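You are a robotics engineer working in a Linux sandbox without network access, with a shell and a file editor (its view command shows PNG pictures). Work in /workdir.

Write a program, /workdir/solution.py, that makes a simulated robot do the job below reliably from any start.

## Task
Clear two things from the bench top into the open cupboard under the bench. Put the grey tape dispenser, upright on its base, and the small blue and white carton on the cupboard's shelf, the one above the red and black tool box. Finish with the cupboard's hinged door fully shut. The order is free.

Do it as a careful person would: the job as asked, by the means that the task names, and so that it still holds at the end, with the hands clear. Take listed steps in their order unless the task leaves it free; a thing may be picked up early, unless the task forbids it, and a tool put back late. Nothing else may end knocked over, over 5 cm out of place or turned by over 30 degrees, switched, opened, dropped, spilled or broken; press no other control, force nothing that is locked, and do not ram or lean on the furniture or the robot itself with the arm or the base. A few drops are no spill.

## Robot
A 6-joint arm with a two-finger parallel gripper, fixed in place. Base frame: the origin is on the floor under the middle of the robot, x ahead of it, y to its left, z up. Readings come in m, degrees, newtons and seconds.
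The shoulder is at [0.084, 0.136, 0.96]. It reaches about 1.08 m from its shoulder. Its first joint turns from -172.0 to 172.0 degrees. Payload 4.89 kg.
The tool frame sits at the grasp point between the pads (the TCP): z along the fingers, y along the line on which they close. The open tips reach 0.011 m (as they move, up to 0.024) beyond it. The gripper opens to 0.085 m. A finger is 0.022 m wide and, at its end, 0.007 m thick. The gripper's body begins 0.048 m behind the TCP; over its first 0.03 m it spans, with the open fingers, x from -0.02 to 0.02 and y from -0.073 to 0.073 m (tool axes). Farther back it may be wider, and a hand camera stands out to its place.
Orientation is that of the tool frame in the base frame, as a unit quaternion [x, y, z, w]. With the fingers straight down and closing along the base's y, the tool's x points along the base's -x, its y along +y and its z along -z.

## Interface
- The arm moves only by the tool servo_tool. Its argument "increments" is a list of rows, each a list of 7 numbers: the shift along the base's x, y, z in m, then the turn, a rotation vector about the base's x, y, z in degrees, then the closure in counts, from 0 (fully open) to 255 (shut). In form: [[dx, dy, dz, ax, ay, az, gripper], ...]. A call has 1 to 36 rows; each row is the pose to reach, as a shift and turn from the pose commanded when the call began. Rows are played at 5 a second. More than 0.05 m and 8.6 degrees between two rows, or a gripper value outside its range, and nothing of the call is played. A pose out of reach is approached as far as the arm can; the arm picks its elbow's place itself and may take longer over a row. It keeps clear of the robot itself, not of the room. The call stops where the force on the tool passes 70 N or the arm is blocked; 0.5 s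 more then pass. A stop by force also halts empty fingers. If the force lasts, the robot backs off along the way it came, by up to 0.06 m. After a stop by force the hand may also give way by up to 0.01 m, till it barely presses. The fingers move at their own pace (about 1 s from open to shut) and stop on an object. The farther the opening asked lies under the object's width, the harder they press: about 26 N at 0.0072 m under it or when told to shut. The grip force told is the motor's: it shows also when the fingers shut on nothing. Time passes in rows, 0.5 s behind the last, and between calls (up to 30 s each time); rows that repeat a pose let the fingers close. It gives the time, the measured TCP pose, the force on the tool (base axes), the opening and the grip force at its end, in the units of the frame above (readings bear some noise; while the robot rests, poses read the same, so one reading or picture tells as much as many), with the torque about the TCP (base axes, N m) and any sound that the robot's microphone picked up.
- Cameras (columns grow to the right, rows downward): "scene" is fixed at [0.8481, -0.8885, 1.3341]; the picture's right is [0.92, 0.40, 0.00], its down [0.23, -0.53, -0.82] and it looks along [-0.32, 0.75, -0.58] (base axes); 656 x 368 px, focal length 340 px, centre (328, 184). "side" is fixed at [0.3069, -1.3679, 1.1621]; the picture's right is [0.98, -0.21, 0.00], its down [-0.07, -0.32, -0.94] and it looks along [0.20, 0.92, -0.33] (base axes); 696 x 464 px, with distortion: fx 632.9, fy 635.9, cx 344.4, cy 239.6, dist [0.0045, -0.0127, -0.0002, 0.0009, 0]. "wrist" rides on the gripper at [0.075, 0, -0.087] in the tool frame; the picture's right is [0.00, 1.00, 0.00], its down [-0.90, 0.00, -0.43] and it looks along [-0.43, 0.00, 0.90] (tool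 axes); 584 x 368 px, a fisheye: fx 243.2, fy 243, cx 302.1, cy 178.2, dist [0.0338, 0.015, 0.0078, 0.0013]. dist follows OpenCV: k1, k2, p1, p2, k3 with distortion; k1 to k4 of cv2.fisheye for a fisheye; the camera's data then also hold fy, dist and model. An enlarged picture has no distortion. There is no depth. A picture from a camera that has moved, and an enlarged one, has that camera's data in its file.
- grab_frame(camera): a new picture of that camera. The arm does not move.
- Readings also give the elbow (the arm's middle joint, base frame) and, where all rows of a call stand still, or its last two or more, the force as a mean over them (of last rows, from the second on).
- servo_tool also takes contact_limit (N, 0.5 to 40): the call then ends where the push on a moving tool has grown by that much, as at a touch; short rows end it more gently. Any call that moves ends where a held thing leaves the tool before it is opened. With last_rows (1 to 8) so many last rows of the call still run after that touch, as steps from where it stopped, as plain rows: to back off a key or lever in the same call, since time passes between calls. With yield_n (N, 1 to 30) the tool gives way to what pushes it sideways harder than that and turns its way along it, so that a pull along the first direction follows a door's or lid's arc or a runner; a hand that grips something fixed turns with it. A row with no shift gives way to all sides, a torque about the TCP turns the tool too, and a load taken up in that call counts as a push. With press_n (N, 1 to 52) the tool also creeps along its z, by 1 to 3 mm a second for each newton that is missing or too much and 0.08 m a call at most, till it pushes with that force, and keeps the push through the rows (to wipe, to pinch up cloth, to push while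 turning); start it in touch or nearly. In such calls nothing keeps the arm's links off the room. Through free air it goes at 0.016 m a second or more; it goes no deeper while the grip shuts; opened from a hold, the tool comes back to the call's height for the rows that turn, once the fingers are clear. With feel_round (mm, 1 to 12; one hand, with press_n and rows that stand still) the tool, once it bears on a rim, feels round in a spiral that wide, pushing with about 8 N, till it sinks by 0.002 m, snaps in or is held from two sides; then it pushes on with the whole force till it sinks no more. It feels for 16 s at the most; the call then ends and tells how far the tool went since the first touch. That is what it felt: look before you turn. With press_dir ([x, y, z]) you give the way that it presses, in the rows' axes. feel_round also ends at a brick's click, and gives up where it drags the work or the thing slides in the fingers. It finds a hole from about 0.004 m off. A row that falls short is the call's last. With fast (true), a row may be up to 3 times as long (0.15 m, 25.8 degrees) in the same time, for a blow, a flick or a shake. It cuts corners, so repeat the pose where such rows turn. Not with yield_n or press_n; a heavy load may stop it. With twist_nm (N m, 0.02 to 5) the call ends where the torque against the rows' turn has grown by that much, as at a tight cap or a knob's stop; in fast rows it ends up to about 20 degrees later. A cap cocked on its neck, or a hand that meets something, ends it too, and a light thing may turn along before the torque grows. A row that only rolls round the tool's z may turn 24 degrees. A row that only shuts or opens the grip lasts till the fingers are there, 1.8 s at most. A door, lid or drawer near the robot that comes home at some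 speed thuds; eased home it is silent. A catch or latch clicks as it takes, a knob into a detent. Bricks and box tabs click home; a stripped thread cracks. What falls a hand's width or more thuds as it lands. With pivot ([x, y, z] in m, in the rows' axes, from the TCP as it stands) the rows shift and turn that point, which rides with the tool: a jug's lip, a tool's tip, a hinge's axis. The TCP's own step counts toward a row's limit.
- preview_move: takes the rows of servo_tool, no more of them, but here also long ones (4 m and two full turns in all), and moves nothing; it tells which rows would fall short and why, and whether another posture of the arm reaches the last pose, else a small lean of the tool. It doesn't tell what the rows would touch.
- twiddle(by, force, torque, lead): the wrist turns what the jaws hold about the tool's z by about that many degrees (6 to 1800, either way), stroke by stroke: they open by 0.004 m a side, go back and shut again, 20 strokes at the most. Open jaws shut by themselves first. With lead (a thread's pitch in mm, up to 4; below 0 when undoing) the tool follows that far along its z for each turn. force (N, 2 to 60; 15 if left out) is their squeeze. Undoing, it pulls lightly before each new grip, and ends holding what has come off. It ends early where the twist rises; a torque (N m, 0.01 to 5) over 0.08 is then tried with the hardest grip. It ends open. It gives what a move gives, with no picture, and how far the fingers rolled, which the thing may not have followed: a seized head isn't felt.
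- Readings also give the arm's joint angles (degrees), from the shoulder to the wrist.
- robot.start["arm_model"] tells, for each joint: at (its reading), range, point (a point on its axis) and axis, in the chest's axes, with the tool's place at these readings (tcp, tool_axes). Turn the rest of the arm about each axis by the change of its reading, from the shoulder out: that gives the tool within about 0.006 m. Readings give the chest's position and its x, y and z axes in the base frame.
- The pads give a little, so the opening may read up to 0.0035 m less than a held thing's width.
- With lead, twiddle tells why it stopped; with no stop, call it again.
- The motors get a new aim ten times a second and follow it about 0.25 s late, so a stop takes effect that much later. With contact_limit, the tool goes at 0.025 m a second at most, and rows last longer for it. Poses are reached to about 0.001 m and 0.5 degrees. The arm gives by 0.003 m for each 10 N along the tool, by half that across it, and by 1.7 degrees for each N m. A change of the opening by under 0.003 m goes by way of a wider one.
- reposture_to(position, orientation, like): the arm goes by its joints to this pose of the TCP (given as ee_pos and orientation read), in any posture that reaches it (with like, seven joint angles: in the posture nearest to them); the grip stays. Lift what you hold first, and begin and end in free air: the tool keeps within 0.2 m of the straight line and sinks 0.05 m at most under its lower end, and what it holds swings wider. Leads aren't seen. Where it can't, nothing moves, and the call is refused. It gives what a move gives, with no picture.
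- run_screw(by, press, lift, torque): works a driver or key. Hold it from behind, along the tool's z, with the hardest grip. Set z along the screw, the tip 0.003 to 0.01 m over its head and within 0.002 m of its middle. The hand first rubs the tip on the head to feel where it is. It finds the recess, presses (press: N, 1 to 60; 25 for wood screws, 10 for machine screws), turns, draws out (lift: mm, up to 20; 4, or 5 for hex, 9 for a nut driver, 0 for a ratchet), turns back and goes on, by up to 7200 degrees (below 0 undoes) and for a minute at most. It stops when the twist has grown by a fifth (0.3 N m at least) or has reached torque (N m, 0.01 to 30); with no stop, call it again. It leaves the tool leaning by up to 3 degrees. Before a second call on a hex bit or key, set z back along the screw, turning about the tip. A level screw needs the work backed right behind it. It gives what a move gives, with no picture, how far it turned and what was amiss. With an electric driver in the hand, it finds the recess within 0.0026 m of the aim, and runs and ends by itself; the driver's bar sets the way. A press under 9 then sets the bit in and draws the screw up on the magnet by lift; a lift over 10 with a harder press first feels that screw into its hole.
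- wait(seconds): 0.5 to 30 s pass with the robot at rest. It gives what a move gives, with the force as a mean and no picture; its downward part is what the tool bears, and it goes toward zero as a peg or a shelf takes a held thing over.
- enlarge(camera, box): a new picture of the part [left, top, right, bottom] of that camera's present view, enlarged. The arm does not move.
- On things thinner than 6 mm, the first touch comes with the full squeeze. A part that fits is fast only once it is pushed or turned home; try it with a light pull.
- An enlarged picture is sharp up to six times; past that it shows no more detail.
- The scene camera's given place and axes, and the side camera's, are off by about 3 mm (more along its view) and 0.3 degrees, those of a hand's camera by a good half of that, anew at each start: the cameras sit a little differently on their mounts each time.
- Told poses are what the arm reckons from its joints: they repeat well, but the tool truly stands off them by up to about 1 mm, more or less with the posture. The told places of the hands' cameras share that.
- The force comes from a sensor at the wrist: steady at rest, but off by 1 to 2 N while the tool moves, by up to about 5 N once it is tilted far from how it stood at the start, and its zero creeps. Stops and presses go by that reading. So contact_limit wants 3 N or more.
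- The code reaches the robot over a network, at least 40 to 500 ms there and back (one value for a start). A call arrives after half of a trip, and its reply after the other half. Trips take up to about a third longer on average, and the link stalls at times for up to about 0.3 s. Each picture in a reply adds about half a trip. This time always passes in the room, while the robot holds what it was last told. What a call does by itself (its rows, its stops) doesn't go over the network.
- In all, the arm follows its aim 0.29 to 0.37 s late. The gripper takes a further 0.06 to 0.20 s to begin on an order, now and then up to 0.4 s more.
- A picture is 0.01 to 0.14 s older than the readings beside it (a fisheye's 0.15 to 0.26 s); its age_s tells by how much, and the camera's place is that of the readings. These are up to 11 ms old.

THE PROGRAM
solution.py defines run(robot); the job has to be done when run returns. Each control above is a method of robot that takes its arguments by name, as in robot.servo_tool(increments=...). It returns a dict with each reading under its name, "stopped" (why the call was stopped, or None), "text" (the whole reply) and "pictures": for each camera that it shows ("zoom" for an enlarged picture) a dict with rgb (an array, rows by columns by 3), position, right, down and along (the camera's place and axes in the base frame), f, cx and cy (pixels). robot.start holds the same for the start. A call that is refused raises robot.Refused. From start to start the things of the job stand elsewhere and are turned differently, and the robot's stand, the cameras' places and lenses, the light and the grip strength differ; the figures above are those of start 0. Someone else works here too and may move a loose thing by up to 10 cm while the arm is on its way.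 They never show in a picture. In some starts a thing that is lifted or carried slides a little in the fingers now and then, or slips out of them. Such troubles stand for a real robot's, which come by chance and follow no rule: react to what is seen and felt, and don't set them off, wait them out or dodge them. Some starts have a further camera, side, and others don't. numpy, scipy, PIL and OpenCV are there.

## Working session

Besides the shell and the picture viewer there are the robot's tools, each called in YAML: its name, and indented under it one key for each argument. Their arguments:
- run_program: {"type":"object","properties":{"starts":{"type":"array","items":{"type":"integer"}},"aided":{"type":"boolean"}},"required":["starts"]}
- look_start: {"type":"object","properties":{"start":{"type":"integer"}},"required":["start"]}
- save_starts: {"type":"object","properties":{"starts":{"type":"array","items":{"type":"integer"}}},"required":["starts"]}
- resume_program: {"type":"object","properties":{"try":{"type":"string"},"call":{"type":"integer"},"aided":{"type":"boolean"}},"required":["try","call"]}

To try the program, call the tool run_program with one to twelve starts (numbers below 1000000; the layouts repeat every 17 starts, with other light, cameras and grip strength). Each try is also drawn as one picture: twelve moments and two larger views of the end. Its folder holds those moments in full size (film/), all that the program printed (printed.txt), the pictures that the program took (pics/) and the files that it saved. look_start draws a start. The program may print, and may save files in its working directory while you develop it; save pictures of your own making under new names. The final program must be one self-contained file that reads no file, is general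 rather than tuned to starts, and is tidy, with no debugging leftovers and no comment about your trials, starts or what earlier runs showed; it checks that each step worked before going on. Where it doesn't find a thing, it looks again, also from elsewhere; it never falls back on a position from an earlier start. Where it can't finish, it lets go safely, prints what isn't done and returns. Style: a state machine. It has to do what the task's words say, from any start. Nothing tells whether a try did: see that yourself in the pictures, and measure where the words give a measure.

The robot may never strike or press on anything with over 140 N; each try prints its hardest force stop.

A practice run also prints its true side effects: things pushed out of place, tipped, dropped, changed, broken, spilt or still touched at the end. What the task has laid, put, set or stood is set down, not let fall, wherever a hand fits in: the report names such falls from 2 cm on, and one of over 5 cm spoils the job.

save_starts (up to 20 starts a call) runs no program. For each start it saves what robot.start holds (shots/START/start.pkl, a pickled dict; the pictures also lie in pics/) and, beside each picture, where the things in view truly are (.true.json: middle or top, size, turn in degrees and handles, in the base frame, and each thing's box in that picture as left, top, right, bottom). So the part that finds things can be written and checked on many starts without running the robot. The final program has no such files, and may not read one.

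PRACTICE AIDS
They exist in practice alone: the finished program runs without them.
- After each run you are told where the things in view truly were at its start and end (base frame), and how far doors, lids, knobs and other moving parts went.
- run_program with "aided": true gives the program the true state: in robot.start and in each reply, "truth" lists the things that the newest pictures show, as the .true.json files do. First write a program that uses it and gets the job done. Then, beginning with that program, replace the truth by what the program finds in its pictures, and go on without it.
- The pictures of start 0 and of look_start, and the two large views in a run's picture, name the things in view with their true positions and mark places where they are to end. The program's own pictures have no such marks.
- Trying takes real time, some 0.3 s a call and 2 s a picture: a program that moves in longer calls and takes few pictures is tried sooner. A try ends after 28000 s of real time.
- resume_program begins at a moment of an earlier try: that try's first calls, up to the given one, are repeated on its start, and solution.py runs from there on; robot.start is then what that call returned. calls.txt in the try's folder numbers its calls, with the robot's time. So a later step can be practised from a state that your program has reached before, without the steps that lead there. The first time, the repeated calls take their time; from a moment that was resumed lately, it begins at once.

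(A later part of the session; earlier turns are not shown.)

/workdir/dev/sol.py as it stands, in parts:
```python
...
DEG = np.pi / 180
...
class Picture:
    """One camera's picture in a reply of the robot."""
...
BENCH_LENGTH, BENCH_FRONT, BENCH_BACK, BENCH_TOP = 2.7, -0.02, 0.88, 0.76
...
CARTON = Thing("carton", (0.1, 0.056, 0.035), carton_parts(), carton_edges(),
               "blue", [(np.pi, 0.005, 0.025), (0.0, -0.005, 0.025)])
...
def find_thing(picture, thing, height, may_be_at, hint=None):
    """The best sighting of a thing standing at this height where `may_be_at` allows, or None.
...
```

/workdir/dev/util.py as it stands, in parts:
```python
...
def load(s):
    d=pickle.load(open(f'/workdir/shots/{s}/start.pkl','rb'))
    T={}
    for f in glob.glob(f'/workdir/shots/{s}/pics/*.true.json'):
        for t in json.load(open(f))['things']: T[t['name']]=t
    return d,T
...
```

run_program:
  starts: [100,101,102,103,104,105,106,107,108,109,110,111]

```text
start 100: the program ran to its end; ended at 325 s after 121 calls; force stops 0; side effects: none; picture: runs/018_start100/film.png
truly, at the start (base frame, m): tape dispenser middle [0.197, 0.649, 0.796], turned 102.0 degrees; bench cupboard shelf top [0.575, 0.74, 0.408], turned 0.0 degrees; spare parts carton middle [0.019, 0.719, 0.777], turned 33.0 degrees; bench cupboard door middle [0.806, 0.279, 0.408], turned to 90.0 degrees (shut 0.0, open 110.0)
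truly, at the end (base frame, m): tape dispenser middle [0.644, 0.665, 0.444], turned 89.0 degrees; spare parts carton middle [0.494, 0.675, 0.425], turned -90.0 degrees; bench cupboard door middle [0.574, 0.529, 0.408], turned to -0.0 degrees (shut 0.0, open 110.0); charging cable middle [0.413, 0.691, 0.763]
truly, parts that move: bench cupboard door turns from 0 (shut) to 110 (open) degrees: 90 at the start, -0 to 90 on the way, -0 at the end; warming plate key slides from 0 (shut) to 2 (open) mm: -0 at the start, -0 to -0 on the way, -0 at the end; tool box lid turns from 0 (shut) to 105 (open) degrees: -0 at the start, -0 to -0 on the way, -0 at the end; pedal bin lid turns from 0 (shut) to 94 (open) degrees: -0 at the start, -0 to -0 on the way, -0 at the end
CARRY_TO_EDGE: the carton has slid in the fingers
Done.

start 101: the program ran to its end; ended at 258 s after 99 calls; force stops 0; side effects: none; picture: runs/018_start101/film.png
truly, at the start (base frame, m): tape dispenser middle [0.48, 0.442, 0.796], turned -142.0 degrees; bench cupboard shelf top [0.859, 0.187, 0.408], turned -45.0 degrees; spare parts carton middle [0.319, 0.542, 0.777], turned -48.0 degrees; bench cupboard door middle [0.697, -0.302, 0.408], turned to 90.0 degrees (shut 0.0, open 110.0); charging plug middle [0.674, 0.349, 0.763], turned -45.0 degrees; spare battery middle [0.629, 0.594, 0.763], turned -45.0 degrees; spare battery middle [0.583, 0.64, 0.763], turned -45.0 degrees; spare battery middle [0.675, 0.548, 0.763], turned -45.0 degrees; phone with a flat battery middle [0.714, 0.488, 0.764], turned 135.0 degrees; charging cable middle [0.71, 0.267, 0.763]
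truly, at the end (base frame, m): tape dispenser middle [0.866, 0.094, 0.444], turned 45.0 degrees; spare parts carton middle [0.759, 0.199, 0.425], turned -135.0 degrees; bench cupboard door middle [0.709, 0.039, 0.408], turned to -0.0 degrees (shut 0.0, open 110.0); charging cable middle [0.71, 0.267, 0.763]
truly, parts that move: bench cupboard door turns from 0 (shut) to 110 (open) degrees: 90 at the start, -0 to 90 on the way, -0 at the end; warming plate key slides from 0 (shut) to 2 (open) mm: -0 at the start, -0 to -0 on the way, -0 at the end; right tool box catch turns from 0 (shut) to 100 (open) degrees: 0 at the start, 0 to 0 on the way, 0 at the end; tool box lid turns from 0 (shut) to 105 (open) degrees: -0 at the start, -0 to -0 on the way, -0 at the end; left tool box catch turns from 0 (shut) to 100 (open) degrees: 0 at the start, 0 to 0 on the way, 0 at the end; pedal bin lid turns from 0 (shut) to 94 (open) degrees: -0 at the start, -0 to -0 on the way, -0 at the end
Done.

start 102: the program ran to its end; ended at 257 s after 100 calls; force stops 0; side effects: none; picture: runs/018_start102/film.png
truly, at the start (base frame, m): tape dispenser middle [0.651, 0.453, 0.796], turned 43.0 degrees; bench cupboard shelf top [0.93, 0.187, 0.408], turned -45.0 degrees; spare parts carton middle [0.459, 0.551, 0.777], turned -19.0 degrees; bench cupboard door middle [0.767, -0.302, 0.408], turned to 90.0 degrees (shut 0.0, open 110.0)
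truly, at the end (base frame, m): tape dispenser middle [0.92, 0.084, 0.444], turned 45.0 degrees; spare parts carton middle [0.825, 0.201, 0.425], turned -135.0 degrees; bench cupboard door middle [0.78, 0.039, 0.408], turned to -0.0 degrees (shut 0.0, open 110.0); charging cable middle [0.781, 0.267, 0.763]
truly, parts that move: bench cupboard door turns from 0 (shut) to 110 (open) degrees: 90 at the start, -0 to 90 on the way, -0 at the end; warming plate key slides from 0 (shut) to 2 (open) mm: -0 at the start, -0 to -0 on the way, -0 at the end; right tool box catch turns from 0 (shut) to 100 (open) degrees: 0 at the start, 0 to 0 on the way, 0 at the end; tool box lid turns from 0 (shut) to 105 (open) degrees: -0 at the start, -0 to -0 on the way, -0 at the end; left tool box catch turns from 0 (shut) to 100 (open) degrees: 0 at the start, 0 to 0 on the way, 0 at the end; pedal bin lid turns from 0 (shut) to 94 (open) degrees: -0 at the start, -0 to -0 on the way, -0 at the end
Done.

start 103: the program ran to its end; ended at 309 s after 114 calls; force stops 0; side effects: none; picture: runs/018_start103/film.png
truly, at the start (base frame, m): tape dispenser middle [0.558, 0.371, 0.796], turned -143.0 degrees; bench cupboard shelf top [0.894, 0.152, 0.408], turned -45.0 degrees; spare parts carton middle [0.411, 0.554, 0.777], turned 39.0 degrees; bench cupboard door middle [0.732, -0.337, 0.408], turned to 90.0 degrees (shut 0.0, open 110.0)
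truly, at the end (base frame, m): tape dispenser middle [0.904, 0.058, 0.444], turned -135.0 degrees; spare parts carton middle [0.796, 0.162, 0.425], turned 45.0 degrees; bench cupboard door middle [0.745, 0.004, 0.408], turned to -0.0 degrees (shut 0.0, open 110.0); charging cable middle [0.746, 0.232, 0.763]
truly, parts that move: bench cupboard door turns from 0 (shut) to 110 (open) degrees: 90 at the start, -0 to 90 on the way, -0 at the end; warming plate key slides from 0 (shut) to 2 (open) mm: -0 at the start, -0 to -0 on the way, -0 at the end; right tool box catch turns from 0 (shut) to 100 (open) degrees: 0 at the start, 0 to 0 on the way, 0 at the end; tool box lid turns from 0 (shut) to 105 (open) degrees: -0 at the start, -0 to -0 on the way, -0 at the end; left tool box catch turns from 0 (shut) to 100 (open) degrees: 0 at the start, 0 to 0 on the way, 0 at the end; pedal bin lid turns from 0 (shut) to 94 (open) degrees: -0 at the start, -0 to -0 on the way, -0 at the end
LIFT: the tape dispenser slipped
Done.

start 104: the program ran to its end; ended at 324 s after 97 calls; force stops 0; side effects: none; picture: runs/018_start104/film.png
truly, at the start (base frame, m): tape dispenser middle [0.658, 0.414, 0.796], turned 64.0 degrees; bench cupboard shelf top [0.965, 0.152, 0.408], turned -45.0 degrees; spare parts carton middle [0.529, 0.621, 0.777], turned -6.0 degrees; bench cupboard door middle [0.803, -0.337, 0.408], turned to 90.0 degrees (shut 0.0, open 110.0); spare battery middle [0.689, 0.605, 0.763], turned -45.0 degrees; spare battery middle [0.735, 0.559, 0.763], turned -45.0 degrees
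truly, at the end (base frame, m): tape dispenser middle [0.971, 0.059, 0.444], turned 45.0 degrees; spare parts carton middle [0.864, 0.164, 0.425], turned 45.0 degrees; bench cupboard door middle [0.815, 0.004, 0.408], turned to -0.0 degrees (shut 0.0, open 110.0); charging cable middle [0.816, 0.232, 0.763]
truly, parts that move: bench cupboard door turns from 0 (shut) to 110 (open) degrees: 90 at the start, -0 to 90 on the way, -0 at the end; warming plate key slides from 0 (shut) to 2 (open) mm: -0 at the start, -0 to -0 on the way, -0 at the end; right tool box catch turns from 0 (shut) to 100 (open) degrees: 0 at the start, 0 to 0 on the way, 0 at the end; tool box lid turns from 0 (shut) to 105 (open) degrees: -0 at the start, -0 to -0 on the way, -0 at the end; left tool box catch turns from 0 (shut) to 100 (open) degrees: 0 at the start, 0 to 0 on the way, 0 at the end; pedal bin lid turns from 0 (shut) to 94 (open) degrees: -0 at the start, -0 to -0 on the way, -0 at the end
Done.

start 105: the program ran to its end; ended at 357 s after 119 calls; force stops 0; side effects: none; picture: runs/018_start105/film.png
truly, at the start (base frame, m): tape dispenser middle [0.623, 0.347, 0.796], turned 128.0 degrees; bench cupboard shelf top [0.894, 0.081, 0.408], turned -45.0 degrees; spare parts carton middle [0.303, 0.434, 0.777], turned 71.0 degrees; bench cupboard door middle [0.732, -0.408, 0.408], turned to 90.0 degrees (shut 0.0, open 110.0); charging plug middle [0.709, 0.243, 0.763], turned -45.0 degrees; charging cable middle [0.746, 0.161, 0.763]; phone with a flat battery middle [0.75, 0.382, 0.764], turned 135.0 degrees; spare battery middle [0.711, 0.442, 0.763], turned -45.0 degrees; spare battery middle [0.665, 0.488, 0.763], turned -45.0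 degrees
truly, at the end (base frame, m): tape dispenser middle [0.9, -0.013, 0.444], turned -134.0 degrees; spare parts carton middle [0.795, 0.094, 0.425], turned -134.0 degrees; bench cupboard door middle [0.745, -0.067, 0.408], turned to -0.0 degrees (shut 0.0, open 110.0); charging cable middle [0.746, 0.161, 0.763]
truly, parts that move: bench cupboard door turns from 0 (shut) to 110 (open) degrees: 90 at the start, -0 to 90 on the way, -0 at the end; warming plate key slides from 0 (shut) to 2 (open) mm: -0 at the start, -0 to -0 on the way, -0 at the end; right tool box catch turns from 0 (shut) to 100 (open) degrees: 0 at the start, 0 to 0 on the way, 0 at the end; tool box lid turns from 0 (shut) to 105 (open) degrees: -0 at the start, -0 to -0 on the way, -0 at the end; left tool box catch turns from 0 (shut) to 100 (open) degrees: 0 at the start, 0 to 0 on the way, 0 at the end; pedal bin lid turns from 0 (shut) to 94 (open) degrees: -0 at the start, -0 to -0 on the way, -0 at the end
GRASP: the fingers met something on their way
Done.

start 106: the program ran to its end; ended at 358 s after 117 calls; force stops 0; side effects: none; picture: runs/018_start106/film.png
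truly, at the start (base frame, m): tape dispenser middle [0.514, 0.175, 0.796], turned -57.0 degrees; bench cupboard shelf top [0.894, 0.082, 0.408], turned -45.0 degrees; spare parts carton middle [0.399, 0.53, 0.777], turned 68.0 degrees; bench cupboard door middle [0.732, -0.408, 0.408], turned to 90.0 degrees (shut 0.0, open 110.0)
truly, at the end (base frame, m): tape dispenser middle [0.902, -0.013, 0.444], turned -135.0 degrees; bench cupboard shelf top [0.894, 0.082, 0.408], turned -45.0 degrees; spare parts carton middle [0.796, 0.093, 0.425], turned -135.0 degrees; bench cupboard door middle [0.745, -0.067, 0.408], turned to -0.0 degrees (shut 0.0, open 110.0); charging cable middle [0.746, 0.162, 0.763]
truly, parts that move: bench cupboard door turns from 0 (shut) to 110 (open) degrees: 90 at the start, -0 to 90 on the way, -0 at the end; warming plate key slides from 0 (shut) to 2 (open) mm: -0 at the start, -0 to -0 on the way, -0 at the end; right tool box catch turns from 0 (shut) to 100 (open) degrees: 0 at the start, 0 to 0 on the way, 0 at the end; tool box lid turns from 0 (shut) to 105 (open) degrees: -0 at the start, -0 to -0 on the way, -0 at the end; left tool box catch turns from 0 (shut) to 100 (open) degrees: 0 at the start, 0 to 0 on the way, 0 at the end; pedal bin lid turns from 0 (shut) to 94 (open) degrees: -0 at the start, -0 to -0 on the way, -0 at the end
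CARRY_TO_EDGE: the carton slipped
Done.

start 107: the program ran to its end; ended at 254 s after 93 calls; force stops 0; side effects: none; picture: runs/018_start107/film.png
truly, at the start (base frame, m): tape dispenser middle [0.612, 0.363, 0.796], turned -133.0 degrees; bench cupboard shelf top [0.894, 0.152, 0.408], turned -45.0 degrees; spare parts carton middle [0.287, 0.573, 0.777], turned -64.0 degrees; bench cupboard door middle [0.732, -0.337, 0.408], turned to 90.0 degrees (shut 0.0, open 110.0)
truly, at the end (base frame, m): tape dispenser middle [0.902, 0.057, 0.444], turned -135.0 degrees; spare parts carton middle [0.795, 0.162, 0.425], turned -135.0 degrees; bench cupboard door middle [0.745, 0.004, 0.408], turned to -0.0 degrees (shut 0.0, open 110.0); charging cable middle [0.746, 0.232, 0.763]
truly, parts that move: bench cupboard door turns from 0 (shut) to 110 (open) degrees: 90 at the start, -0 to 90 on the way, -0 at the end; warming plate key slides from 0 (shut) to 2 (open) mm: -0 at the start, -0 to -0 on the way, -0 at the end; tool box lid turns from 0 (shut) to 105 (open) degrees: -0 at the start, -0 to -0 on the way, -0 at the end; left tool box catch turns from 0 (shut) to 100 (open) degrees: 0 at the start, 0 to 0 on the way, 0 at the end; pedal bin lid turns from 0 (shut) to 94 (open) degrees: -0 at the start, -0 to -0 on the way, -0 at the end
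Done.

start 108: the program ran to its end; ended at 257 s after 94 calls; force stops 0; side effects: none; picture: runs/018_start108/film.png
truly, at the start (base frame, m): tape dispenser middle [0.621, 0.384, 0.796], turned -114.0 degrees; bench cupboard shelf top [0.93, 0.117, 0.408], turned -45.0 degrees; spare parts carton middle [0.438, 0.577, 0.777], turned -44.0 degrees; bench cupboard door middle [0.768, -0.372, 0.408], turned to 90.0 degrees (shut 0.0, open 110.0); charging cable middle [0.781, 0.197, 0.763]; charging plug middle [0.744, 0.278, 0.763], turned -45.0 degrees; bench charger middle [0.955, 0.163, 0.777], turned -45.0 degrees
truly, at the end (base frame, m): tape dispenser middle [0.934, 0.024, 0.444], turned -134.0 degrees; bench cupboard shelf top [0.93, 0.117, 0.408], turned -45.0 degrees; spare parts carton middle [0.827, 0.13, 0.425], turned -135.0 degrees; bench cupboard door middle [0.78, -0.032, 0.408], turned to -0.0 degrees (shut 0.0, open 110.0); charging cable middle [0.781, 0.197, 0.763]
truly, parts that move: bench cupboard door turns from 0 (shut) to 110 (open) degrees: 90 at the start, -0 to 90 on the way, -0 at the end; warming plate key slides from 0 (shut) to 2 (open) mm: -0 at the start, -0 to -0 on the way, -0 at the end; tool box lid turns from 0 (shut) to 105 (open) degrees: -0 at the start, -0 to -0 on the way, -0 at the end; left tool box catch turns from 0 (shut) to 100 (open) degrees: 0 at the start, 0 to 0 on the way, 0 at the end; pedal bin lid turns from 0 (shut) to 94 (open) degrees: -0 at the start, -0 to -0 on the way, -0 at the end
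Done.

start 109: the program ran to its end; ended at 554 s after 169 calls; force stops 0; side effects: none; picture: runs/018_start109/film.png
truly, at the start (base frame, m): tape dispenser middle [0.423, 0.358, 0.796], turned 128.0 degrees; bench cupboard shelf top [0.894, 0.152, 0.408], turned -45.0 degrees; spare parts carton middle [0.436, 0.538, 0.777], turned -22.0 degrees; bench cupboard door middle [0.732, -0.337, 0.408], turned to 90.0 degrees (shut 0.0, open 110.0); charging cable middle [0.746, 0.232, 0.763]; charging plug middle [0.709, 0.313, 0.763], turned -45.0 degrees
truly, at the end (base frame, m): tape dispenser middle [0.903, 0.06, 0.444], turned -135.0 degrees; spare parts carton middle [0.793, 0.163, 0.425], turned -135.0 degrees; bench cupboard door middle [0.745, 0.003, 0.408], turned to -0.0 degrees (shut 0.0, open 110.0); charging cable middle [0.746, 0.232, 0.763]
truly, parts that move: bench cupboard door turns from 0 (shut) to 110 (open) degrees: 90 at the start, -0 to 90 on the way, -0 at the end; warming plate key slides from 0 (shut) to 2 (open) mm: -0 at the start, -0 to -0 on the way, -0 at the end; right tool box catch turns from 0 (shut) to 100 (open) degrees: 0 at the start, 0 to 0 on the way, 0 at the end; tool box lid turns from 0 (shut) to 105 (open) degrees: -0 at the start, -0 to -0 on the way, -0 at the end; left tool box catch turns from 0 (shut) to 100 (open) degrees: 0 at the start, 0 to 0 on the way, 0 at the end; pedal bin lid turns from 0 (shut) to 94 (open) degrees: -0 at the start, -0 to -0 on the way, -0 at the end
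CARRY_TO_EDGE: the tape dispenser has slid in the fingers
CARRY_TO_EDGE: the tape dispenser has slid in the fingers
CARRY_TO_EDGE: the carton has slid in the fingers
Done.

start 110: the program ran to its end; ended at 272 s after 96 calls; force stops 0; side effects: none; picture: runs/018_start110/film.png
truly, at the start (base frame, m): tape dispenser middle [0.523, 0.512, 0.796], turned -97.0 degrees; spare parts carton middle [0.351, 0.598, 0.777], turned -173.0 degrees; bench cupboard door middle [0.768, -0.302, 0.408], turned to 90.0 degrees (shut 0.0, open 110.0)
truly, at the end (base frame, m): tape dispenser middle [0.937, 0.091, 0.444], turned -135.0 degrees; spare parts carton middle [0.832, 0.198, 0.425], turned -134.0 degrees; bench cupboard door middle [0.78, 0.039, 0.408], turned to -0.0 degrees (shut 0.0, open 110.0); charging cable middle [0.781, 0.268, 0.763]
truly, parts that move: bench cupboard door turns from 0 (shut) to 110 (open) degrees: 90 at the start, -0 to 90 on the way, -0 at the end; warming plate key slides from 0 (shut) to 2 (open) mm: -0 at the start, -0 to -0 on the way, -0 at the end; pedal bin lid turns from 0 (shut) to 94 (open) degrees: -0 at the start, -0 to -0 on the way, -0 at the end
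Done.

start 111: the program ran to its end; ended at 251 s after 97 calls; force stops 0; side effects: none; picture: runs/018_start111/film.png
truly, at the start (base frame, m): tape dispenser middle [0.257, 0.572, 0.796], turned -57.0 degrees; spare parts carton middle [0.124, 0.627, 0.777], turned -3.0 degrees; bench cupboard door middle [0.806, 0.279, 0.408], turned to 90.0 degrees (shut 0.0, open 110.0); charging cable middle [0.413, 0.691, 0.763]; charging plug middle [0.33, 0.723, 0.763], turned 0.0 degrees
truly, at the end (base frame, m): tape dispenser middle [0.641, 0.681, 0.444], turned -90.0 degrees; spare parts carton middle [0.491, 0.677, 0.425], turned -89.0 degrees; bench cupboard door middle [0.574, 0.529, 0.408], turned to -0.0 degrees (shut 0.0, open 110.0); charging cable middle [0.413, 0.691, 0.763]
truly, parts that move: bench cupboard door turns from 0 (shut) to 110 (open) degrees: 90 at the start, -0 to 90 on the way, -0 at the end; warming plate key slides from 0 (shut) to 2 (open) mm: -0 at the start, -0 to -0 on the way, -0 at the end; pedal bin lid turns from 0 (shut) to 94 (open) degrees: -0 at the start, -0 to -0 on the way, -0 at the end
Done.
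```

```bash
cd /workdir; cmp solution.py dev/sol.py && echo "clean build in place"; ls runs/018_start105 runs/018_start105/pics | head -70; grep -n -i 'stopped' runs/018_start105/calls.txt | cut -c1-260; sed -n '1,4p' runs/018_start105/calls.txt | cut -c1-260
```

```text
clean build in place
runs/018_start105:
calls.txt
film
film.png
pics
printed.txt
solution.py

runs/018_start105/pics:
000_scene.json
000_scene.png
000_side.json
000_side.png
000_wrist.json
000_wrist.png
002_scene.json
002_scene.png
004_wrist.json
004_wrist.png
008_wrist.json
008_wrist.png
012_wrist.json
012_wrist.png
016_wrist.json
016_wrist.png
020_wrist.json
020_wrist.png
027_wrist.json
027_wrist.png
031_wrist.json
031_wrist.png
040_wrist.json
040_wrist.png
049_wrist.json
049_wrist.png
064_wrist.json
064_wrist.png
070_wrist.json
070_wrist.png
074_wrist.json
074_wrist.png
081_wrist.json
081_wrist.png
093_wrist.json
093_wrist.png
099_wrist.json
099_wrist.png
104_wrist.json
104_wrist.png
112_wrist.json
112_wrist.png
118_wrist.json
118_wrist.png
129_wrist.json
129_wrist.png
151_wrist.json
151_wrist.png
1 1.2 s wait
2 1.4 s grab_frame
3 2.9 s wait
4 3.1 s grab_frame
```

View /workdir/runs/018_start105/film.png

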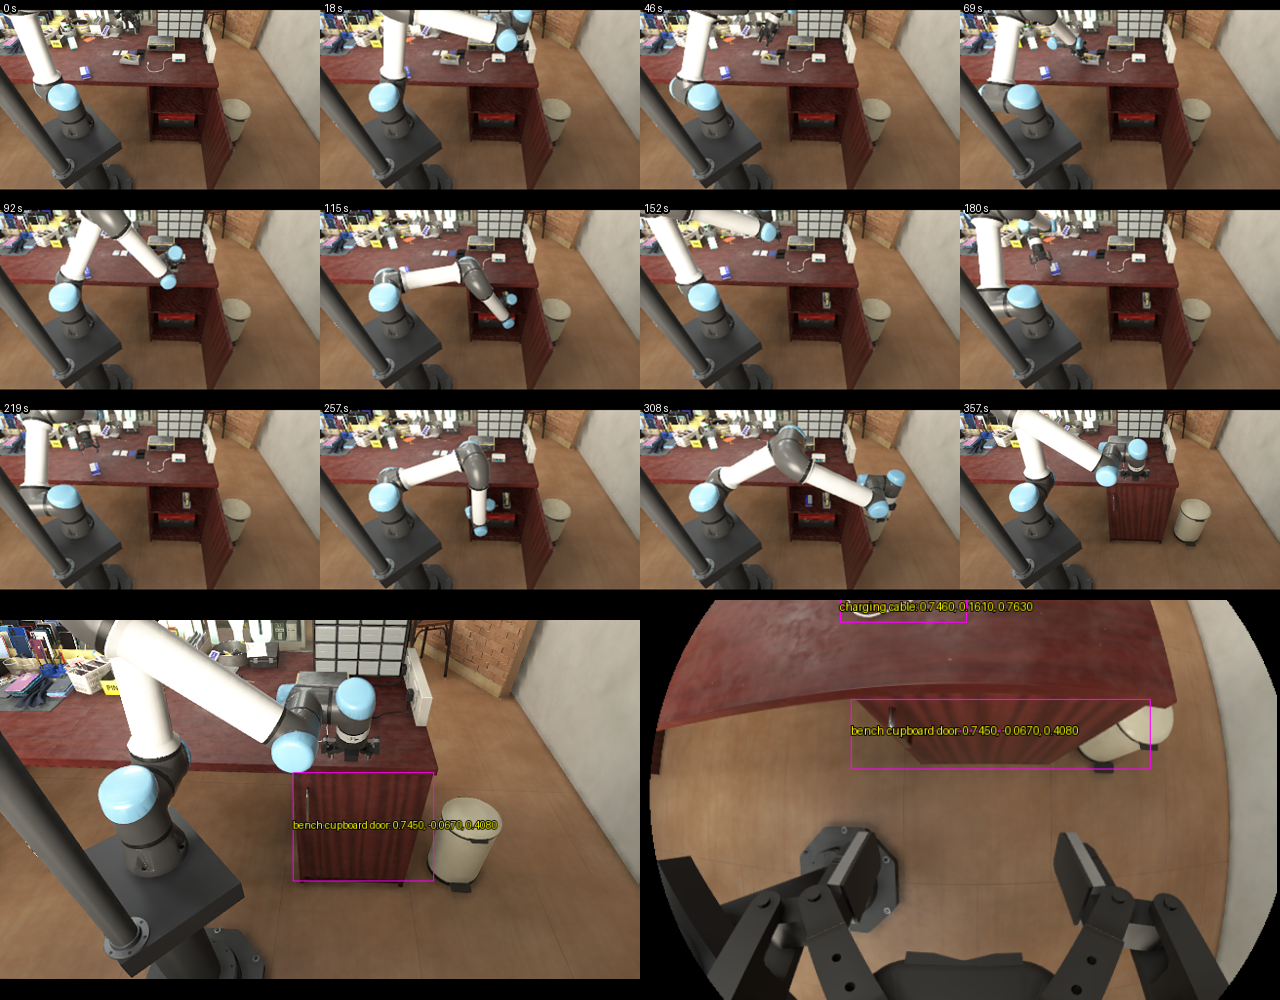

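```bash
cd /workdir/dev; python3 - <<'E'
import json
from sol import *
from PIL import Image
for n in ('016','070','074','081','093','099'):
    b=f'../runs/018_start105/pics/{n}_wrist'; d=json.load(open(b+'.json')); d['rgb']=np.array(Image.open(b+'.png').convert('RGB'))
    s=find_thing(Picture({'pictures':{'c':d}},'c'),CARTON,BENCH_TOP,lambda p:True)
    print(n,'camera',np.round(d['position'],3),None if s is None else (s.foot.round(3),round(s.yaw/DEG),round(float(s.match),2)))
E
```

```text
016 camera [0.432 0.374 1.151] (array([0.302, 0.436, 0.76 ]), 71, 0.72)
070 camera [0.431 0.374 1.151] (array([0.302, 0.436, 0.76 ]), 72, 0.72)
074 camera [0.581 0.241 1.111] (array([0.302, 0.435, 0.76 ]), 72, 0.87)
081 camera [0.327 0.508 0.972] (array([0.303, 0.433, 0.76 ]), 70, 0.96)
093 camera [0.432 0.374 1.151] (array([0.373, 0.429, 0.76 ]), 71, 0.96)
099 camera [0.398 0.504 0.972] (array([0.376, 0.428, 0.76 ]), 70, 0.96)
```

run_program:
  starts: [112,113,114,115,116,2041,30517,44444,123457,500003,777777,987654]

```text
start 112: the program ran to its end; ended at 302 s after 114 calls; force stops 0; side effects: none; picture: runs/019_start112/film.png
truly, at the start (base frame, m): tape dispenser middle [0.183, 0.514, 0.796], turned 79.0 degrees; bench cupboard shelf top [0.525, 0.69, 0.408], turned 0.0 degrees; spare parts carton middle [0.079, 0.669, 0.777], turned -66.0 degrees; bench cupboard door middle [0.756, 0.229, 0.408], turned to 90.0 degrees (shut 0.0, open 110.0); charging plug middle [0.28, 0.673, 0.763], turned 0.0 degrees; charging cable middle [0.363, 0.641, 0.763]; phone with a flat battery middle [0.21, 0.8, 0.764], turned 180.0 degrees; spare battery middle [0.14, 0.815, 0.763], turned 0.0 degrees; spare battery middle [0.075, 0.815, 0.763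], turned 0.0 degrees
truly, at the end (base frame, m): tape dispenser middle [0.596, 0.627, 0.444], turned -90.0 degrees; bench cupboard shelf top [0.525, 0.69, 0.408], turned 0.0 degrees; spare parts carton middle [0.446, 0.626, 0.425], turned -90.0 degrees; bench cupboard door middle [0.524, 0.479, 0.408], turned to -0.0 degrees (shut 0.0, open 110.0); charging cable middle [0.363, 0.641, 0.763]
truly, parts that move: bench cupboard door turns from 0 (shut) to 110 (open) degrees: 90 at the start, -0 to 90 on the way, -0 at the end; warming plate key slides from 0 (shut) to 2 (open) mm: -0 at the start, -0 to -0 on the way, -0 at the end; right tool box catch turns from 0 (shut) to 100 (open) degrees: 0 at the start, 0 to 0 on the way, 0 at the end; tool box lid turns from 0 (shut) to 105 (open) degrees: -0 at the start, -0 to -0 on the way, -0 at the end; left tool box catch turns from 0 (shut) to 100 (open) degrees: 0 at the start, 0 to 0 on the way, 0 at the end; pedal bin lid turns from 0 (shut) to 94 (open) degrees: -0 at the start, -0 to -0 on the way, -0 at the end
LIFT: the tape dispenser slipped
Done.

start 113: the program ran to its end; ended at 324 s after 100 calls; force stops 0; side effects: none; picture: runs/019_start113/film.png
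truly, at the start (base frame, m): tape dispenser middle [0.397, 0.362, 0.796], turned 129.0 degrees; bench cupboard shelf top [0.824, 0.152, 0.408], turned -45.0 degrees; spare parts carton middle [0.404, 0.638, 0.777], turned -145.0 degrees; bench cupboard door middle [0.661, -0.337, 0.408], turned to 90.0 degrees (shut 0.0, open 110.0); charging cable middle [0.675, 0.232, 0.763]; charging plug middle [0.639, 0.313, 0.763], turned -45.0 degrees; bench charger middle [0.849, 0.198, 0.777], turned -45.0 degrees; phone with a flat battery middle [0.679, 0.453, 0.764], turned 135.0 degrees; warming plate key middle [0.884, 0.332, 0.788], slid to -0.0 (shut 0.0, open 0.002); spare battery middle [0.64, 0.513, 0.763], turned -45.0 degrees; bench charger cord middle [0.971, 0.133, 0.769]; screen warming plate middle [0.884, 0.431, 0.797], turned -45.0 degrees
truly, at the end (base frame, m): tape dispenser middle [0.832, 0.061, 0.444], turned -135.0 degrees; spare parts carton middle [0.724, 0.164, 0.425], turned -135.0 degrees; bench cupboard door middle [0.674, 0.003, 0.408], turned to -0.0 degrees (shut 0.0, open 110.0); charging cable middle [0.675, 0.232, 0.763]
truly, parts that move: bench cupboard door turns from 0 (shut) to 110 (open) degrees: 90 at the start, -0 to 90 on the way, -0 at the end; warming plate key slides from 0 (shut) to 2 (open) mm: -0 at the start, -0 to -0 on the way, -0 at the end; tool box lid turns from 0 (shut) to 105 (open) degrees: -0 at the start, -0 to -0 on the way, -0 at the end; pedal bin lid turns from 0 (shut) to 94 (open) degrees: -0 at the start, -0 to -0 on the way, -0 at the end
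Done.

start 114: the program ran to its end; ended at 312 s after 110 calls; force stops 0; side effects: none; picture: runs/019_start114/film.png
truly, at the start (base frame, m): tape dispenser middle [0.513, 0.333, 0.796], turned -35.0 degrees; bench cupboard shelf top [0.859, 0.188, 0.408], turned -45.0 degrees; spare parts carton middle [0.435, 0.48, 0.777], turned 94.0 degrees; bench cupboard door middle [0.697, -0.302, 0.408], turned to 90.0 degrees (shut 0.0, open 110.0); charging cable middle [0.71, 0.268, 0.763]; charging plug middle [0.674, 0.349, 0.763], turned -45.0 degrees; bench charger middle [0.884, 0.234, 0.777], turned -45.0 degrees
truly, at the end (base frame, m): tape dispenser middle [0.87, 0.094, 0.444], turned -135.0 degrees; spare parts carton middle [0.761, 0.197, 0.425], turned -135.0 degrees; bench cupboard door middle [0.709, 0.039, 0.408], turned to -0.0 degrees (shut 0.0, open 110.0); charging cable middle [0.71, 0.268, 0.763]
truly, parts that move: bench cupboard door turns from 0 (shut) to 110 (open) degrees: 90 at the start, -0 to 90 on the way, -0 at the end; warming plate key slides from 0 (shut) to 2 (open) mm: -0 at the start, -0 to -0 on the way, -0 at the end; right tool box catch turns from 0 (shut) to 100 (open) degrees: 0 at the start, 0 to 0 on the way, 0 at the end; tool box lid turns from 0 (shut) to 105 (open) degrees: -0 at the start, -0 to -0 on the way, -0 at the end; left tool box catch turns from 0 (shut) to 100 (open) degrees: 0 at the start, 0 to 0 on the way, 0 at the end; pedal bin lid turns from 0 (shut) to 94 (open) degrees: -0 at the start, -0 to -0 on the way, -0 at the end
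GRASP: the fingers met something on their way
Done.

start 115: the program ran to its end; ended at 278 s after 101 calls; force stops 0; side effects: none; picture: runs/019_start115/film.png
truly, at the start (base frame, m): tape dispenser middle [0.6, 0.313, 0.796], turned -133.0 degrees; bench cupboard shelf top [0.859, 0.117, 0.408], turned -45.0 degrees; spare parts carton middle [0.468, 0.542, 0.777], turned 119.0 degrees; bench cupboard door middle [0.697, -0.372, 0.408], turned to 90.0 degrees (shut 0.0, open 110.0)
truly, at the end (base frame, m): tape dispenser middle [0.864, 0.027, 0.444], turned -135.0 degrees; spare parts carton middle [0.757, 0.133, 0.425], turned -135.0 degrees; bench cupboard door middle [0.709, -0.032, 0.408], turned to -0.0 degrees (shut 0.0, open 110.0); charging cable middle [0.71, 0.197, 0.763]
truly, parts that move: bench cupboard door turns from 0 (shut) to 110 (open) degrees: 90 at the start, -0 to 90 on the way, -0 at the end; warming plate key slides from 0 (shut) to 2 (open) mm: -0 at the start, -0 to -0 on the way, -0 at the end; tool box lid turns from 0 (shut) to 105 (open) degrees: -0 at the start, -0 to -0 on the way, -0 at the end; pedal bin lid turns from 0 (shut) to 94 (open) degrees: -0 at the start, -0 to -0 on the way, -0 at the end
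Done.

start 116: the program ran to its end; ended at 253 s after 93 calls; force stops 0; side effects: none; picture: runs/019_start116/film.png
truly, at the start (base frame, m): tape dispenser middle [0.101, 0.609, 0.796], turned 5.0 degrees; bench cupboard shelf top [0.525, 0.74, 0.408], turned 0.0 degrees; spare parts carton middle [0.023, 0.733, 0.777], turned -25.0 degrees; bench cupboard door middle [0.756, 0.279, 0.408], turned to 90.0 degrees (shut 0.0, open 110.0)
truly, at the end (base frame, m): tape dispenser middle [0.597, 0.681, 0.444], turned -90.0 degrees; bench cupboard shelf top [0.525, 0.74, 0.408], turned 0.0 degrees; spare parts carton middle [0.447, 0.678, 0.425], turned -90.0 degrees; bench cupboard door middle [0.524, 0.529, 0.408], turned to 0.0 degrees (shut 0.0, open 110.0); charging cable middle [0.363, 0.691, 0.763]
truly, parts that move: bench cupboard door turns from 0 (shut) to 110 (open) degrees: 90 at the start, -0 to 90 on the way, 0 at the end; warming plate key slides from 0 (shut) to 2 (open) mm: -0 at the start, -0 to -0 on the way, -0 at the end; right tool box catch turns from 0 (shut) to 100 (open) degrees: 0 at the start, 0 to 0 on the way, 0 at the end; tool box lid turns from 0 (shut) to 105 (open) degrees: -0 at the start, -0 to -0 on the way, -0 at the end; left tool box catch turns from 0 (shut) to 100 (open) degrees: 0 at the start, 0 to 0 on the way, 0 at the end; pedal bin lid turns from 0 (shut) to 94 (open) degrees: -0 at the start, -0 to -0 on the way, -0 at the end
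Done.

start 2041: the program ran to its end; ended at 445 s after 144 calls; force stops 0; side effects: none; picture: runs/019_start2041/film.png
truly, at the start (base frame, m): tape dispenser middle [0.558, 0.371, 0.796], turned -143.0 degrees; bench cupboard shelf top [0.894, 0.152, 0.408], turned -45.0 degrees; spare parts carton middle [0.411, 0.554, 0.777], turned 39.0 degrees; bench cupboard door middle [0.732, -0.337, 0.408], turned to 90.0 degrees (shut 0.0, open 110.0); charging cable middle [0.746, 0.232, 0.763]; charging plug middle [0.709, 0.314, 0.763], turned -45.0 degrees
truly, at the end (base frame, m): tape dispenser middle [0.905, 0.057, 0.444], turned -135.0 degrees; bench cupboard shelf top [0.894, 0.152, 0.408], turned -45.0 degrees; spare parts carton middle [0.796, 0.162, 0.425], turned 45.0 degrees; bench cupboard door middle [0.745, 0.004, 0.408], turned to -0.0 degrees (shut 0.0, open 110.0); charging cable middle [0.746, 0.232, 0.763]
truly, parts that move: bench cupboard door turns from 0 (shut) to 110 (open) degrees: 90 at the start, -0 to 90 on the way, -0 at the end; warming plate key slides from 0 (shut) to 2 (open) mm: -0 at the start, -0 to -0 on the way, -0 at the end; right tool box catch turns from 0 (shut) to 100 (open) degrees: 0 at the start, 0 to 0 on the way, 0 at the end; tool box lid turns from 0 (shut) to 105 (open) degrees: -0 at the start, -0 to -0 on the way, -0 at the end; left tool box catch turns from 0 (shut) to 100 (open) degrees: 0 at the start, 0 to 0 on the way, 0 at the end; pedal bin lid turns from 0 (shut) to 94 (open) degrees: -0 at the start, -0 to -0 on the way, -0 at the end
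CARRY_TO_EDGE: the tape dispenser slipped
CARRY_TO_EDGE: the carton has slid in the fingers
Done.

start 30517: the program ran to its end; ended at 302 s after 114 calls; force stops 0; side effects: none; picture: runs/019_start30517/film.png
truly, at the start (base frame, m): tape dispenser middle [0.658, 0.414, 0.796], turned 64.0 degrees; bench cupboard shelf top [0.965, 0.152, 0.408], turned -45.0 degrees; spare parts carton middle [0.529, 0.621, 0.777], turned -6.0 degrees; bench cupboard door middle [0.803, -0.337, 0.408], turned to 90.0 degrees (shut 0.0, open 110.0)
truly, at the end (base frame, m): tape dispenser middle [0.971, 0.06, 0.444], turned 46.0 degrees; bench cupboard shelf top [0.965, 0.152, 0.408], turned -45.0 degrees; spare parts carton middle [0.865, 0.167, 0.425], turned -135.0 degrees; bench cupboard door middle [0.815, 0.004, 0.408], turned to -0.0 degrees (shut 0.0, open 110.0); charging cable middle [0.816, 0.232, 0.763]
truly, parts that move: bench cupboard door turns from 0 (shut) to 110 (open) degrees: 90 at the start, -0 to 90 on the way, -0 at the end; warming plate key slides from 0 (shut) to 2 (open) mm: -0 at the start, -0 to -0 on the way, -0 at the end; right tool box catch turns from 0 (shut) to 100 (open) degrees: 0 at the start, 0 to 0 on the way, 0 at the end; tool box lid turns from 0 (shut) to 105 (open) degrees: -0 at the start, -0 to -0 on the way, -0 at the end; left tool box catch turns from 0 (shut) to 100 (open) degrees: 0 at the start, 0 to 0 on the way, 0 at the end; pedal bin lid turns from 0 (shut) to 94 (open) degrees: -0 at the start, -0 to -0 on the way, -0 at the end
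CARRY_TO_EDGE: the carton slipped
Done.

start 44444: the program ran to its end; ended at 76 s after 38 calls; force stops 0; side effects: tape dispenser is still touched; picture: runs/019_start44444/film.png
truly, at the start (base frame, m): tape dispenser middle [0.622, 0.384, 0.796], turned -114.0 degrees; bench cupboard shelf top [0.93, 0.117, 0.408], turned -45.0 degrees; spare parts carton middle [0.438, 0.577, 0.777], turned -44.0 degrees; bench cupboard door middle [0.767, -0.373, 0.408], turned to 90.0 degrees (shut 0.0, open 110.0); charging plug middle [0.745, 0.278, 0.763], turned -45.0 degrees; charging cable middle [0.781, 0.197, 0.763]; phone with a flat battery middle [0.785, 0.417, 0.764], turned 135.0 degrees; spare battery middle [0.746, 0.477, 0.763], turned -45.0 degrees; spare battery middle [0.7, 0.523, 0.763], turned -45.0 degrees; spare battery middle [0.654, 0.569, 0.763], turned -45.0 degrees
truly, at the end (base frame, m): tape dispenser middle [0.624, 0.383, 0.796], turned -115.0 degrees; bench cupboard shelf top [0.93, 0.117, 0.408], turned -45.0 degrees; spare parts carton middle [0.438, 0.577, 0.777], turned -44.0 degrees; bench cupboard door middle [0.767, -0.373, 0.408], turned to 90.0 degrees (shut 0.0, open 110.0); charging plug middle [0.745, 0.278, 0.763], turned -45.0 degrees; spare battery middle [0.746, 0.477, 0.763], turned -45.0 degrees; phone with a flat battery middle [0.785, 0.417, 0.764], turned 135.0 degrees; spare battery middle [0.7, 0.523, 0.763], turned -45.0 degrees; spare battery middle [0.654, 0.569, 0.763], turned -45.0 degrees; charging cable middle [0.781, 0.197, 0.763]; screen warming plate middle [0.99, 0.396, 0.797], turned -45.0 degrees; warming plate key middle [0.99, 0.297, 0.788], slid to -0.0 (shut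 0.0, open 0.002); bench charger middle [0.955, 0.163, 0.777], turned -45.0 degrees; bamboo spudger middle [0.811, 0.733, 0.761], turned -151.0 degrees
truly, parts that move: bench cupboard door turns from 0 (shut) to 110 (open) degrees: 90 at the start, 90 to 90 on the way, 90 at the end; warming plate key slides from 0 (shut) to 2 (open) mm: -0 at the start, -0 to -0 on the way, -0 at the end
LIFT: the tape dispenser slipped
PUT_BACK: the tape dispenser was not felt to come to rest
PUT_BACK: the tape dispenser was not felt to come to rest
PUT_BACK: the tape dispenser was not felt to come to rest
PUT_BACK: the tape dispenser was not felt to come to rest
PUT_BACK: the tape dispenser was not felt to come to rest
PUT_BACK: the tape dispenser was not felt to come to rest
PUT_BACK: the tape dispenser was not felt to come to rest
PUT_BACK: the tape dispenser was not felt to come to rest
Not done: the tape dispenser is not seen standing on the shelf; the carton is not seen standing on the shelf; the tape dispenser could not be set down anywhere; the door is not known to be shut

start 123457: the program ran to its end; ended at 288 s after 102 calls; force stops 0; side effects: none; picture: runs/019_start123457/film.png
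truly, at the start (base frame, m): tape dispenser middle [0.623, 0.347, 0.796], turned 128.0 degrees; bench cupboard shelf top [0.894, 0.082, 0.408], turned -45.0 degrees; spare parts carton middle [0.302, 0.434, 0.777], turned 71.0 degrees; bench cupboard door middle [0.732, -0.408, 0.408], turned to 90.0 degrees (shut 0.0, open 110.0)
truly, at the end (base frame, m): tape dispenser middle [0.901, -0.01, 0.444], turned -135.0 degrees; spare parts carton middle [0.792, 0.094, 0.425], turned -135.0 degrees; bench cupboard door middle [0.745, -0.067, 0.408], turned to -0.0 degrees (shut 0.0, open 110.0); charging cable middle [0.746, 0.162, 0.763]
truly, parts that move: bench cupboard door turns from 0 (shut) to 110 (open) degrees: 90 at the start, -0 to 90 on the way, -0 at the end; warming plate key slides from 0 (shut) to 2 (open) mm: -0 at the start, -0 to -0 on the way, -0 at the end; tool box lid turns from 0 (shut) to 105 (open) degrees: -0 at the start, -0 to -0 on the way, -0 at the end; pedal bin lid turns from 0 (shut) to 94 (open) degrees: -0 at the start, -0 to -0 on the way, -0 at the end
Done.

start 500003: the program ran to its end; ended at 324 s after 119 calls; force stops 0; side effects: none; picture: runs/019_start500003/film.png
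truly, at the start (base frame, m): tape dispenser middle [0.48, 0.442, 0.796], turned -142.0 degrees; spare parts carton middle [0.319, 0.542, 0.777], turned -48.0 degrees; bench cupboard door middle [0.697, -0.302, 0.408], turned to 90.0 degrees (shut 0.0, open 110.0); charging cable middle [0.71, 0.267, 0.763]
truly, at the end (base frame, m): tape dispenser middle [0.864, 0.092, 0.444], turned -134.0 degrees; spare parts carton middle [0.758, 0.198, 0.425], turned -135.0 degrees; bench cupboard door middle [0.709, 0.039, 0.408], turned to -0.0 degrees (shut 0.0, open 110.0); charging cable middle [0.71, 0.267, 0.763]
truly, parts that move: bench cupboard door turns from 0 (shut) to 110 (open) degrees: 90 at the start, -0 to 90 on the way, -0 at the end; warming plate key slides from 0 (shut) to 2 (open) mm: -0 at the start, -0 to -0 on the way, -0 at the end; pedal bin lid turns from 0 (shut) to 94 (open) degrees: -0 at the start, -0 to -0 on the way, -0 at the end
CARRY_TO_EDGE: the tape dispenser slipped
Done.

start 777777: the program ran to its end; ended at 245 s after 93 calls; force stops 0; side effects: none; picture: runs/019_start777777/film.png
truly, at the start (base frame, m): tape dispenser middle [0.183, 0.514, 0.796], turned 79.0 degrees; bench cupboard shelf top [0.525, 0.69, 0.408], turned 0.0 degrees; spare parts carton middle [0.079, 0.669, 0.777], turned -66.0 degrees; bench cupboard door middle [0.756, 0.229, 0.408], turned to 90.0 degrees (shut 0.0, open 110.0); charging cable middle [0.363, 0.641, 0.763]; charging plug middle [0.28, 0.673, 0.763], turned 0.0 degrees; bench charger middle [0.51, 0.74, 0.777], turned 0.0 degrees; phone with a flat battery middle [0.21, 0.8, 0.764], turned 180.0 degrees; warming plate key middle [0.44, 0.86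, 0.788], slid to -0.0 (shut 0.0, open 0.002)
truly, at the end (base frame, m): tape dispenser middle [0.592, 0.626, 0.444], turned -89.0 degrees; bench cupboard shelf top [0.525, 0.69, 0.408], turned 0.0 degrees; spare parts carton middle [0.442, 0.627, 0.425], turned -90.0 degrees; bench cupboard door middle [0.524, 0.479, 0.408], turned to -0.0 degrees (shut 0.0, open 110.0); charging cable middle [0.363, 0.641, 0.763]
truly, parts that move: bench cupboard door turns from 0 (shut) to 110 (open) degrees: 90 at the start, -0 to 90 on the way, -0 at the end; warming plate key slides from 0 (shut) to 2 (open) mm: -0 at the start, -0 to -0 on the way, -0 at the end; right tool box catch turns from 0 (shut) to 100 (open) degrees: 0 at the start, 0 to 0 on the way, 0 at the end; tool box lid turns from 0 (shut) to 105 (open) degrees: -0 at the start, -0 to -0 on the way, -0 at the end; left tool box catch turns from 0 (shut) to 100 (open) degrees: 0 at the start, 0 to 0 on the way, 0 at the end; pedal bin lid turns from 0 (shut) to 94 (open) degrees: -0 at the start, -0 to -0 on the way, -0 at the end
Done.

start 987654: the program ran to its end; ended at 270 s after 111 calls; force stops 0; side effects: none; picture: runs/019_start987654/film.png
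truly, at the start (base frame, m): tape dispenser middle [0.612, 0.363, 0.796], turned -133.0 degrees; bench cupboard shelf top [0.894, 0.152, 0.408], turned -45.0 degrees; spare parts carton middle [0.287, 0.573, 0.777], turned -64.0 degrees; bench cupboard door middle [0.732, -0.337, 0.408], turned to 90.0 degrees (shut 0.0, open 110.0); spare battery middle [0.619, 0.605, 0.763], turned -45.0 degrees; spare battery middle [0.665, 0.559, 0.763], turned -45.0 degrees
truly, at the end (base frame, m): tape dispenser middle [0.897, 0.055, 0.444], turned -135.0 degrees; spare parts carton middle [0.794, 0.164, 0.425], turned -135.0 degrees; bench cupboard door middle [0.745, 0.003, 0.408], turned to -0.0 degrees (shut 0.0, open 110.0); charging cable middle [0.746, 0.232, 0.763]
truly, parts that move: bench cupboard door turns from 0 (shut) to 110 (open) degrees: 90 at the start, -0 to 90 on the way, -0 at the end; warming plate key slides from 0 (shut) to 2 (open) mm: -0 at the start, -0 to -0 on the way, -0 at the end; tool box lid turns from 0 (shut) to 105 (open) degrees: -0 at the start, -0 to -0 on the way, -0 at the end; left tool box catch turns from 0 (shut) to 100 (open) degrees: 0 at the start, 0 to 0 on the way, 0 at the end; pedal bin lid turns from 0 (shut) to 94 (open) degrees: -0 at the start, -0 to -0 on the way, -0 at the end
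CARRY_TO_EDGE: the carton slipped
Done.
```

```bash
cd /workdir; ls; ls dev; ls runs | tail -30; cat dev/mk.sh; wc -l dev/s*.py solution.py
```

```text
dev
pics
runs
shots
solution.py
start0
a1.py
a2.py
a3.py
a4.py
ed.py
h1.py
h2.py
h3.py
h4.py
h5.py
kin.py
mk.sh
mont.py
old_s5_job.py.txt
p1.py
p2.py
p3.py
p4.py
p5.py
p6.py
q1.py
q2.py
q3.py
s0_head.py
s1_picture.py
s2_bench.py
s3_things.py
s4_arm.py
s5_plan.py
s6_job.py
s9_debug.py
sl.py
sol.py
t1.py
t2.py
t3.py
t4.py
t5.py
t6.py
t7.py
t8.py
util.py
vis.py
016_start6
016_start60
017_start20
017_start32
017_start56
017_start60
018_start100
018_start101
018_start102
018_start103
018_start104
018_start105
018_start106
018_start107
018_start108
018_start109
018_start110
018_start111
019_start112
019_start113
019_start114
019_start115
019_start116
019_start123457
019_start2041
019_start30517
019_start44444
019_start500003
019_start777777
019_start987654
cd /workdir/dev; cat s0_head.py s1_picture.py s2_bench.py s3_things.py s4_arm.py s5_plan.py s6_job.py > sol.py
if [ "$1" = final ]; then cp sol.py ../solution.py; else cat sol.py s9_debug.py $1 > ../solution.py; fi; python3 -c "import sys; sys.path.insert(0,'..'); import solution"
    68 dev/s0_head.py
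    85 dev/s1_picture.py
   107 dev/s2_bench.py
   203 dev/s3_things.py
   250 dev/s4_arm.py
   189 dev/s5_plan.py
   340 dev/s6_job.py
    54 dev/s9_debug.py
    11 dev/sl.py
  1242 dev/sol.py
  1242 solution.py
  3791 total
```

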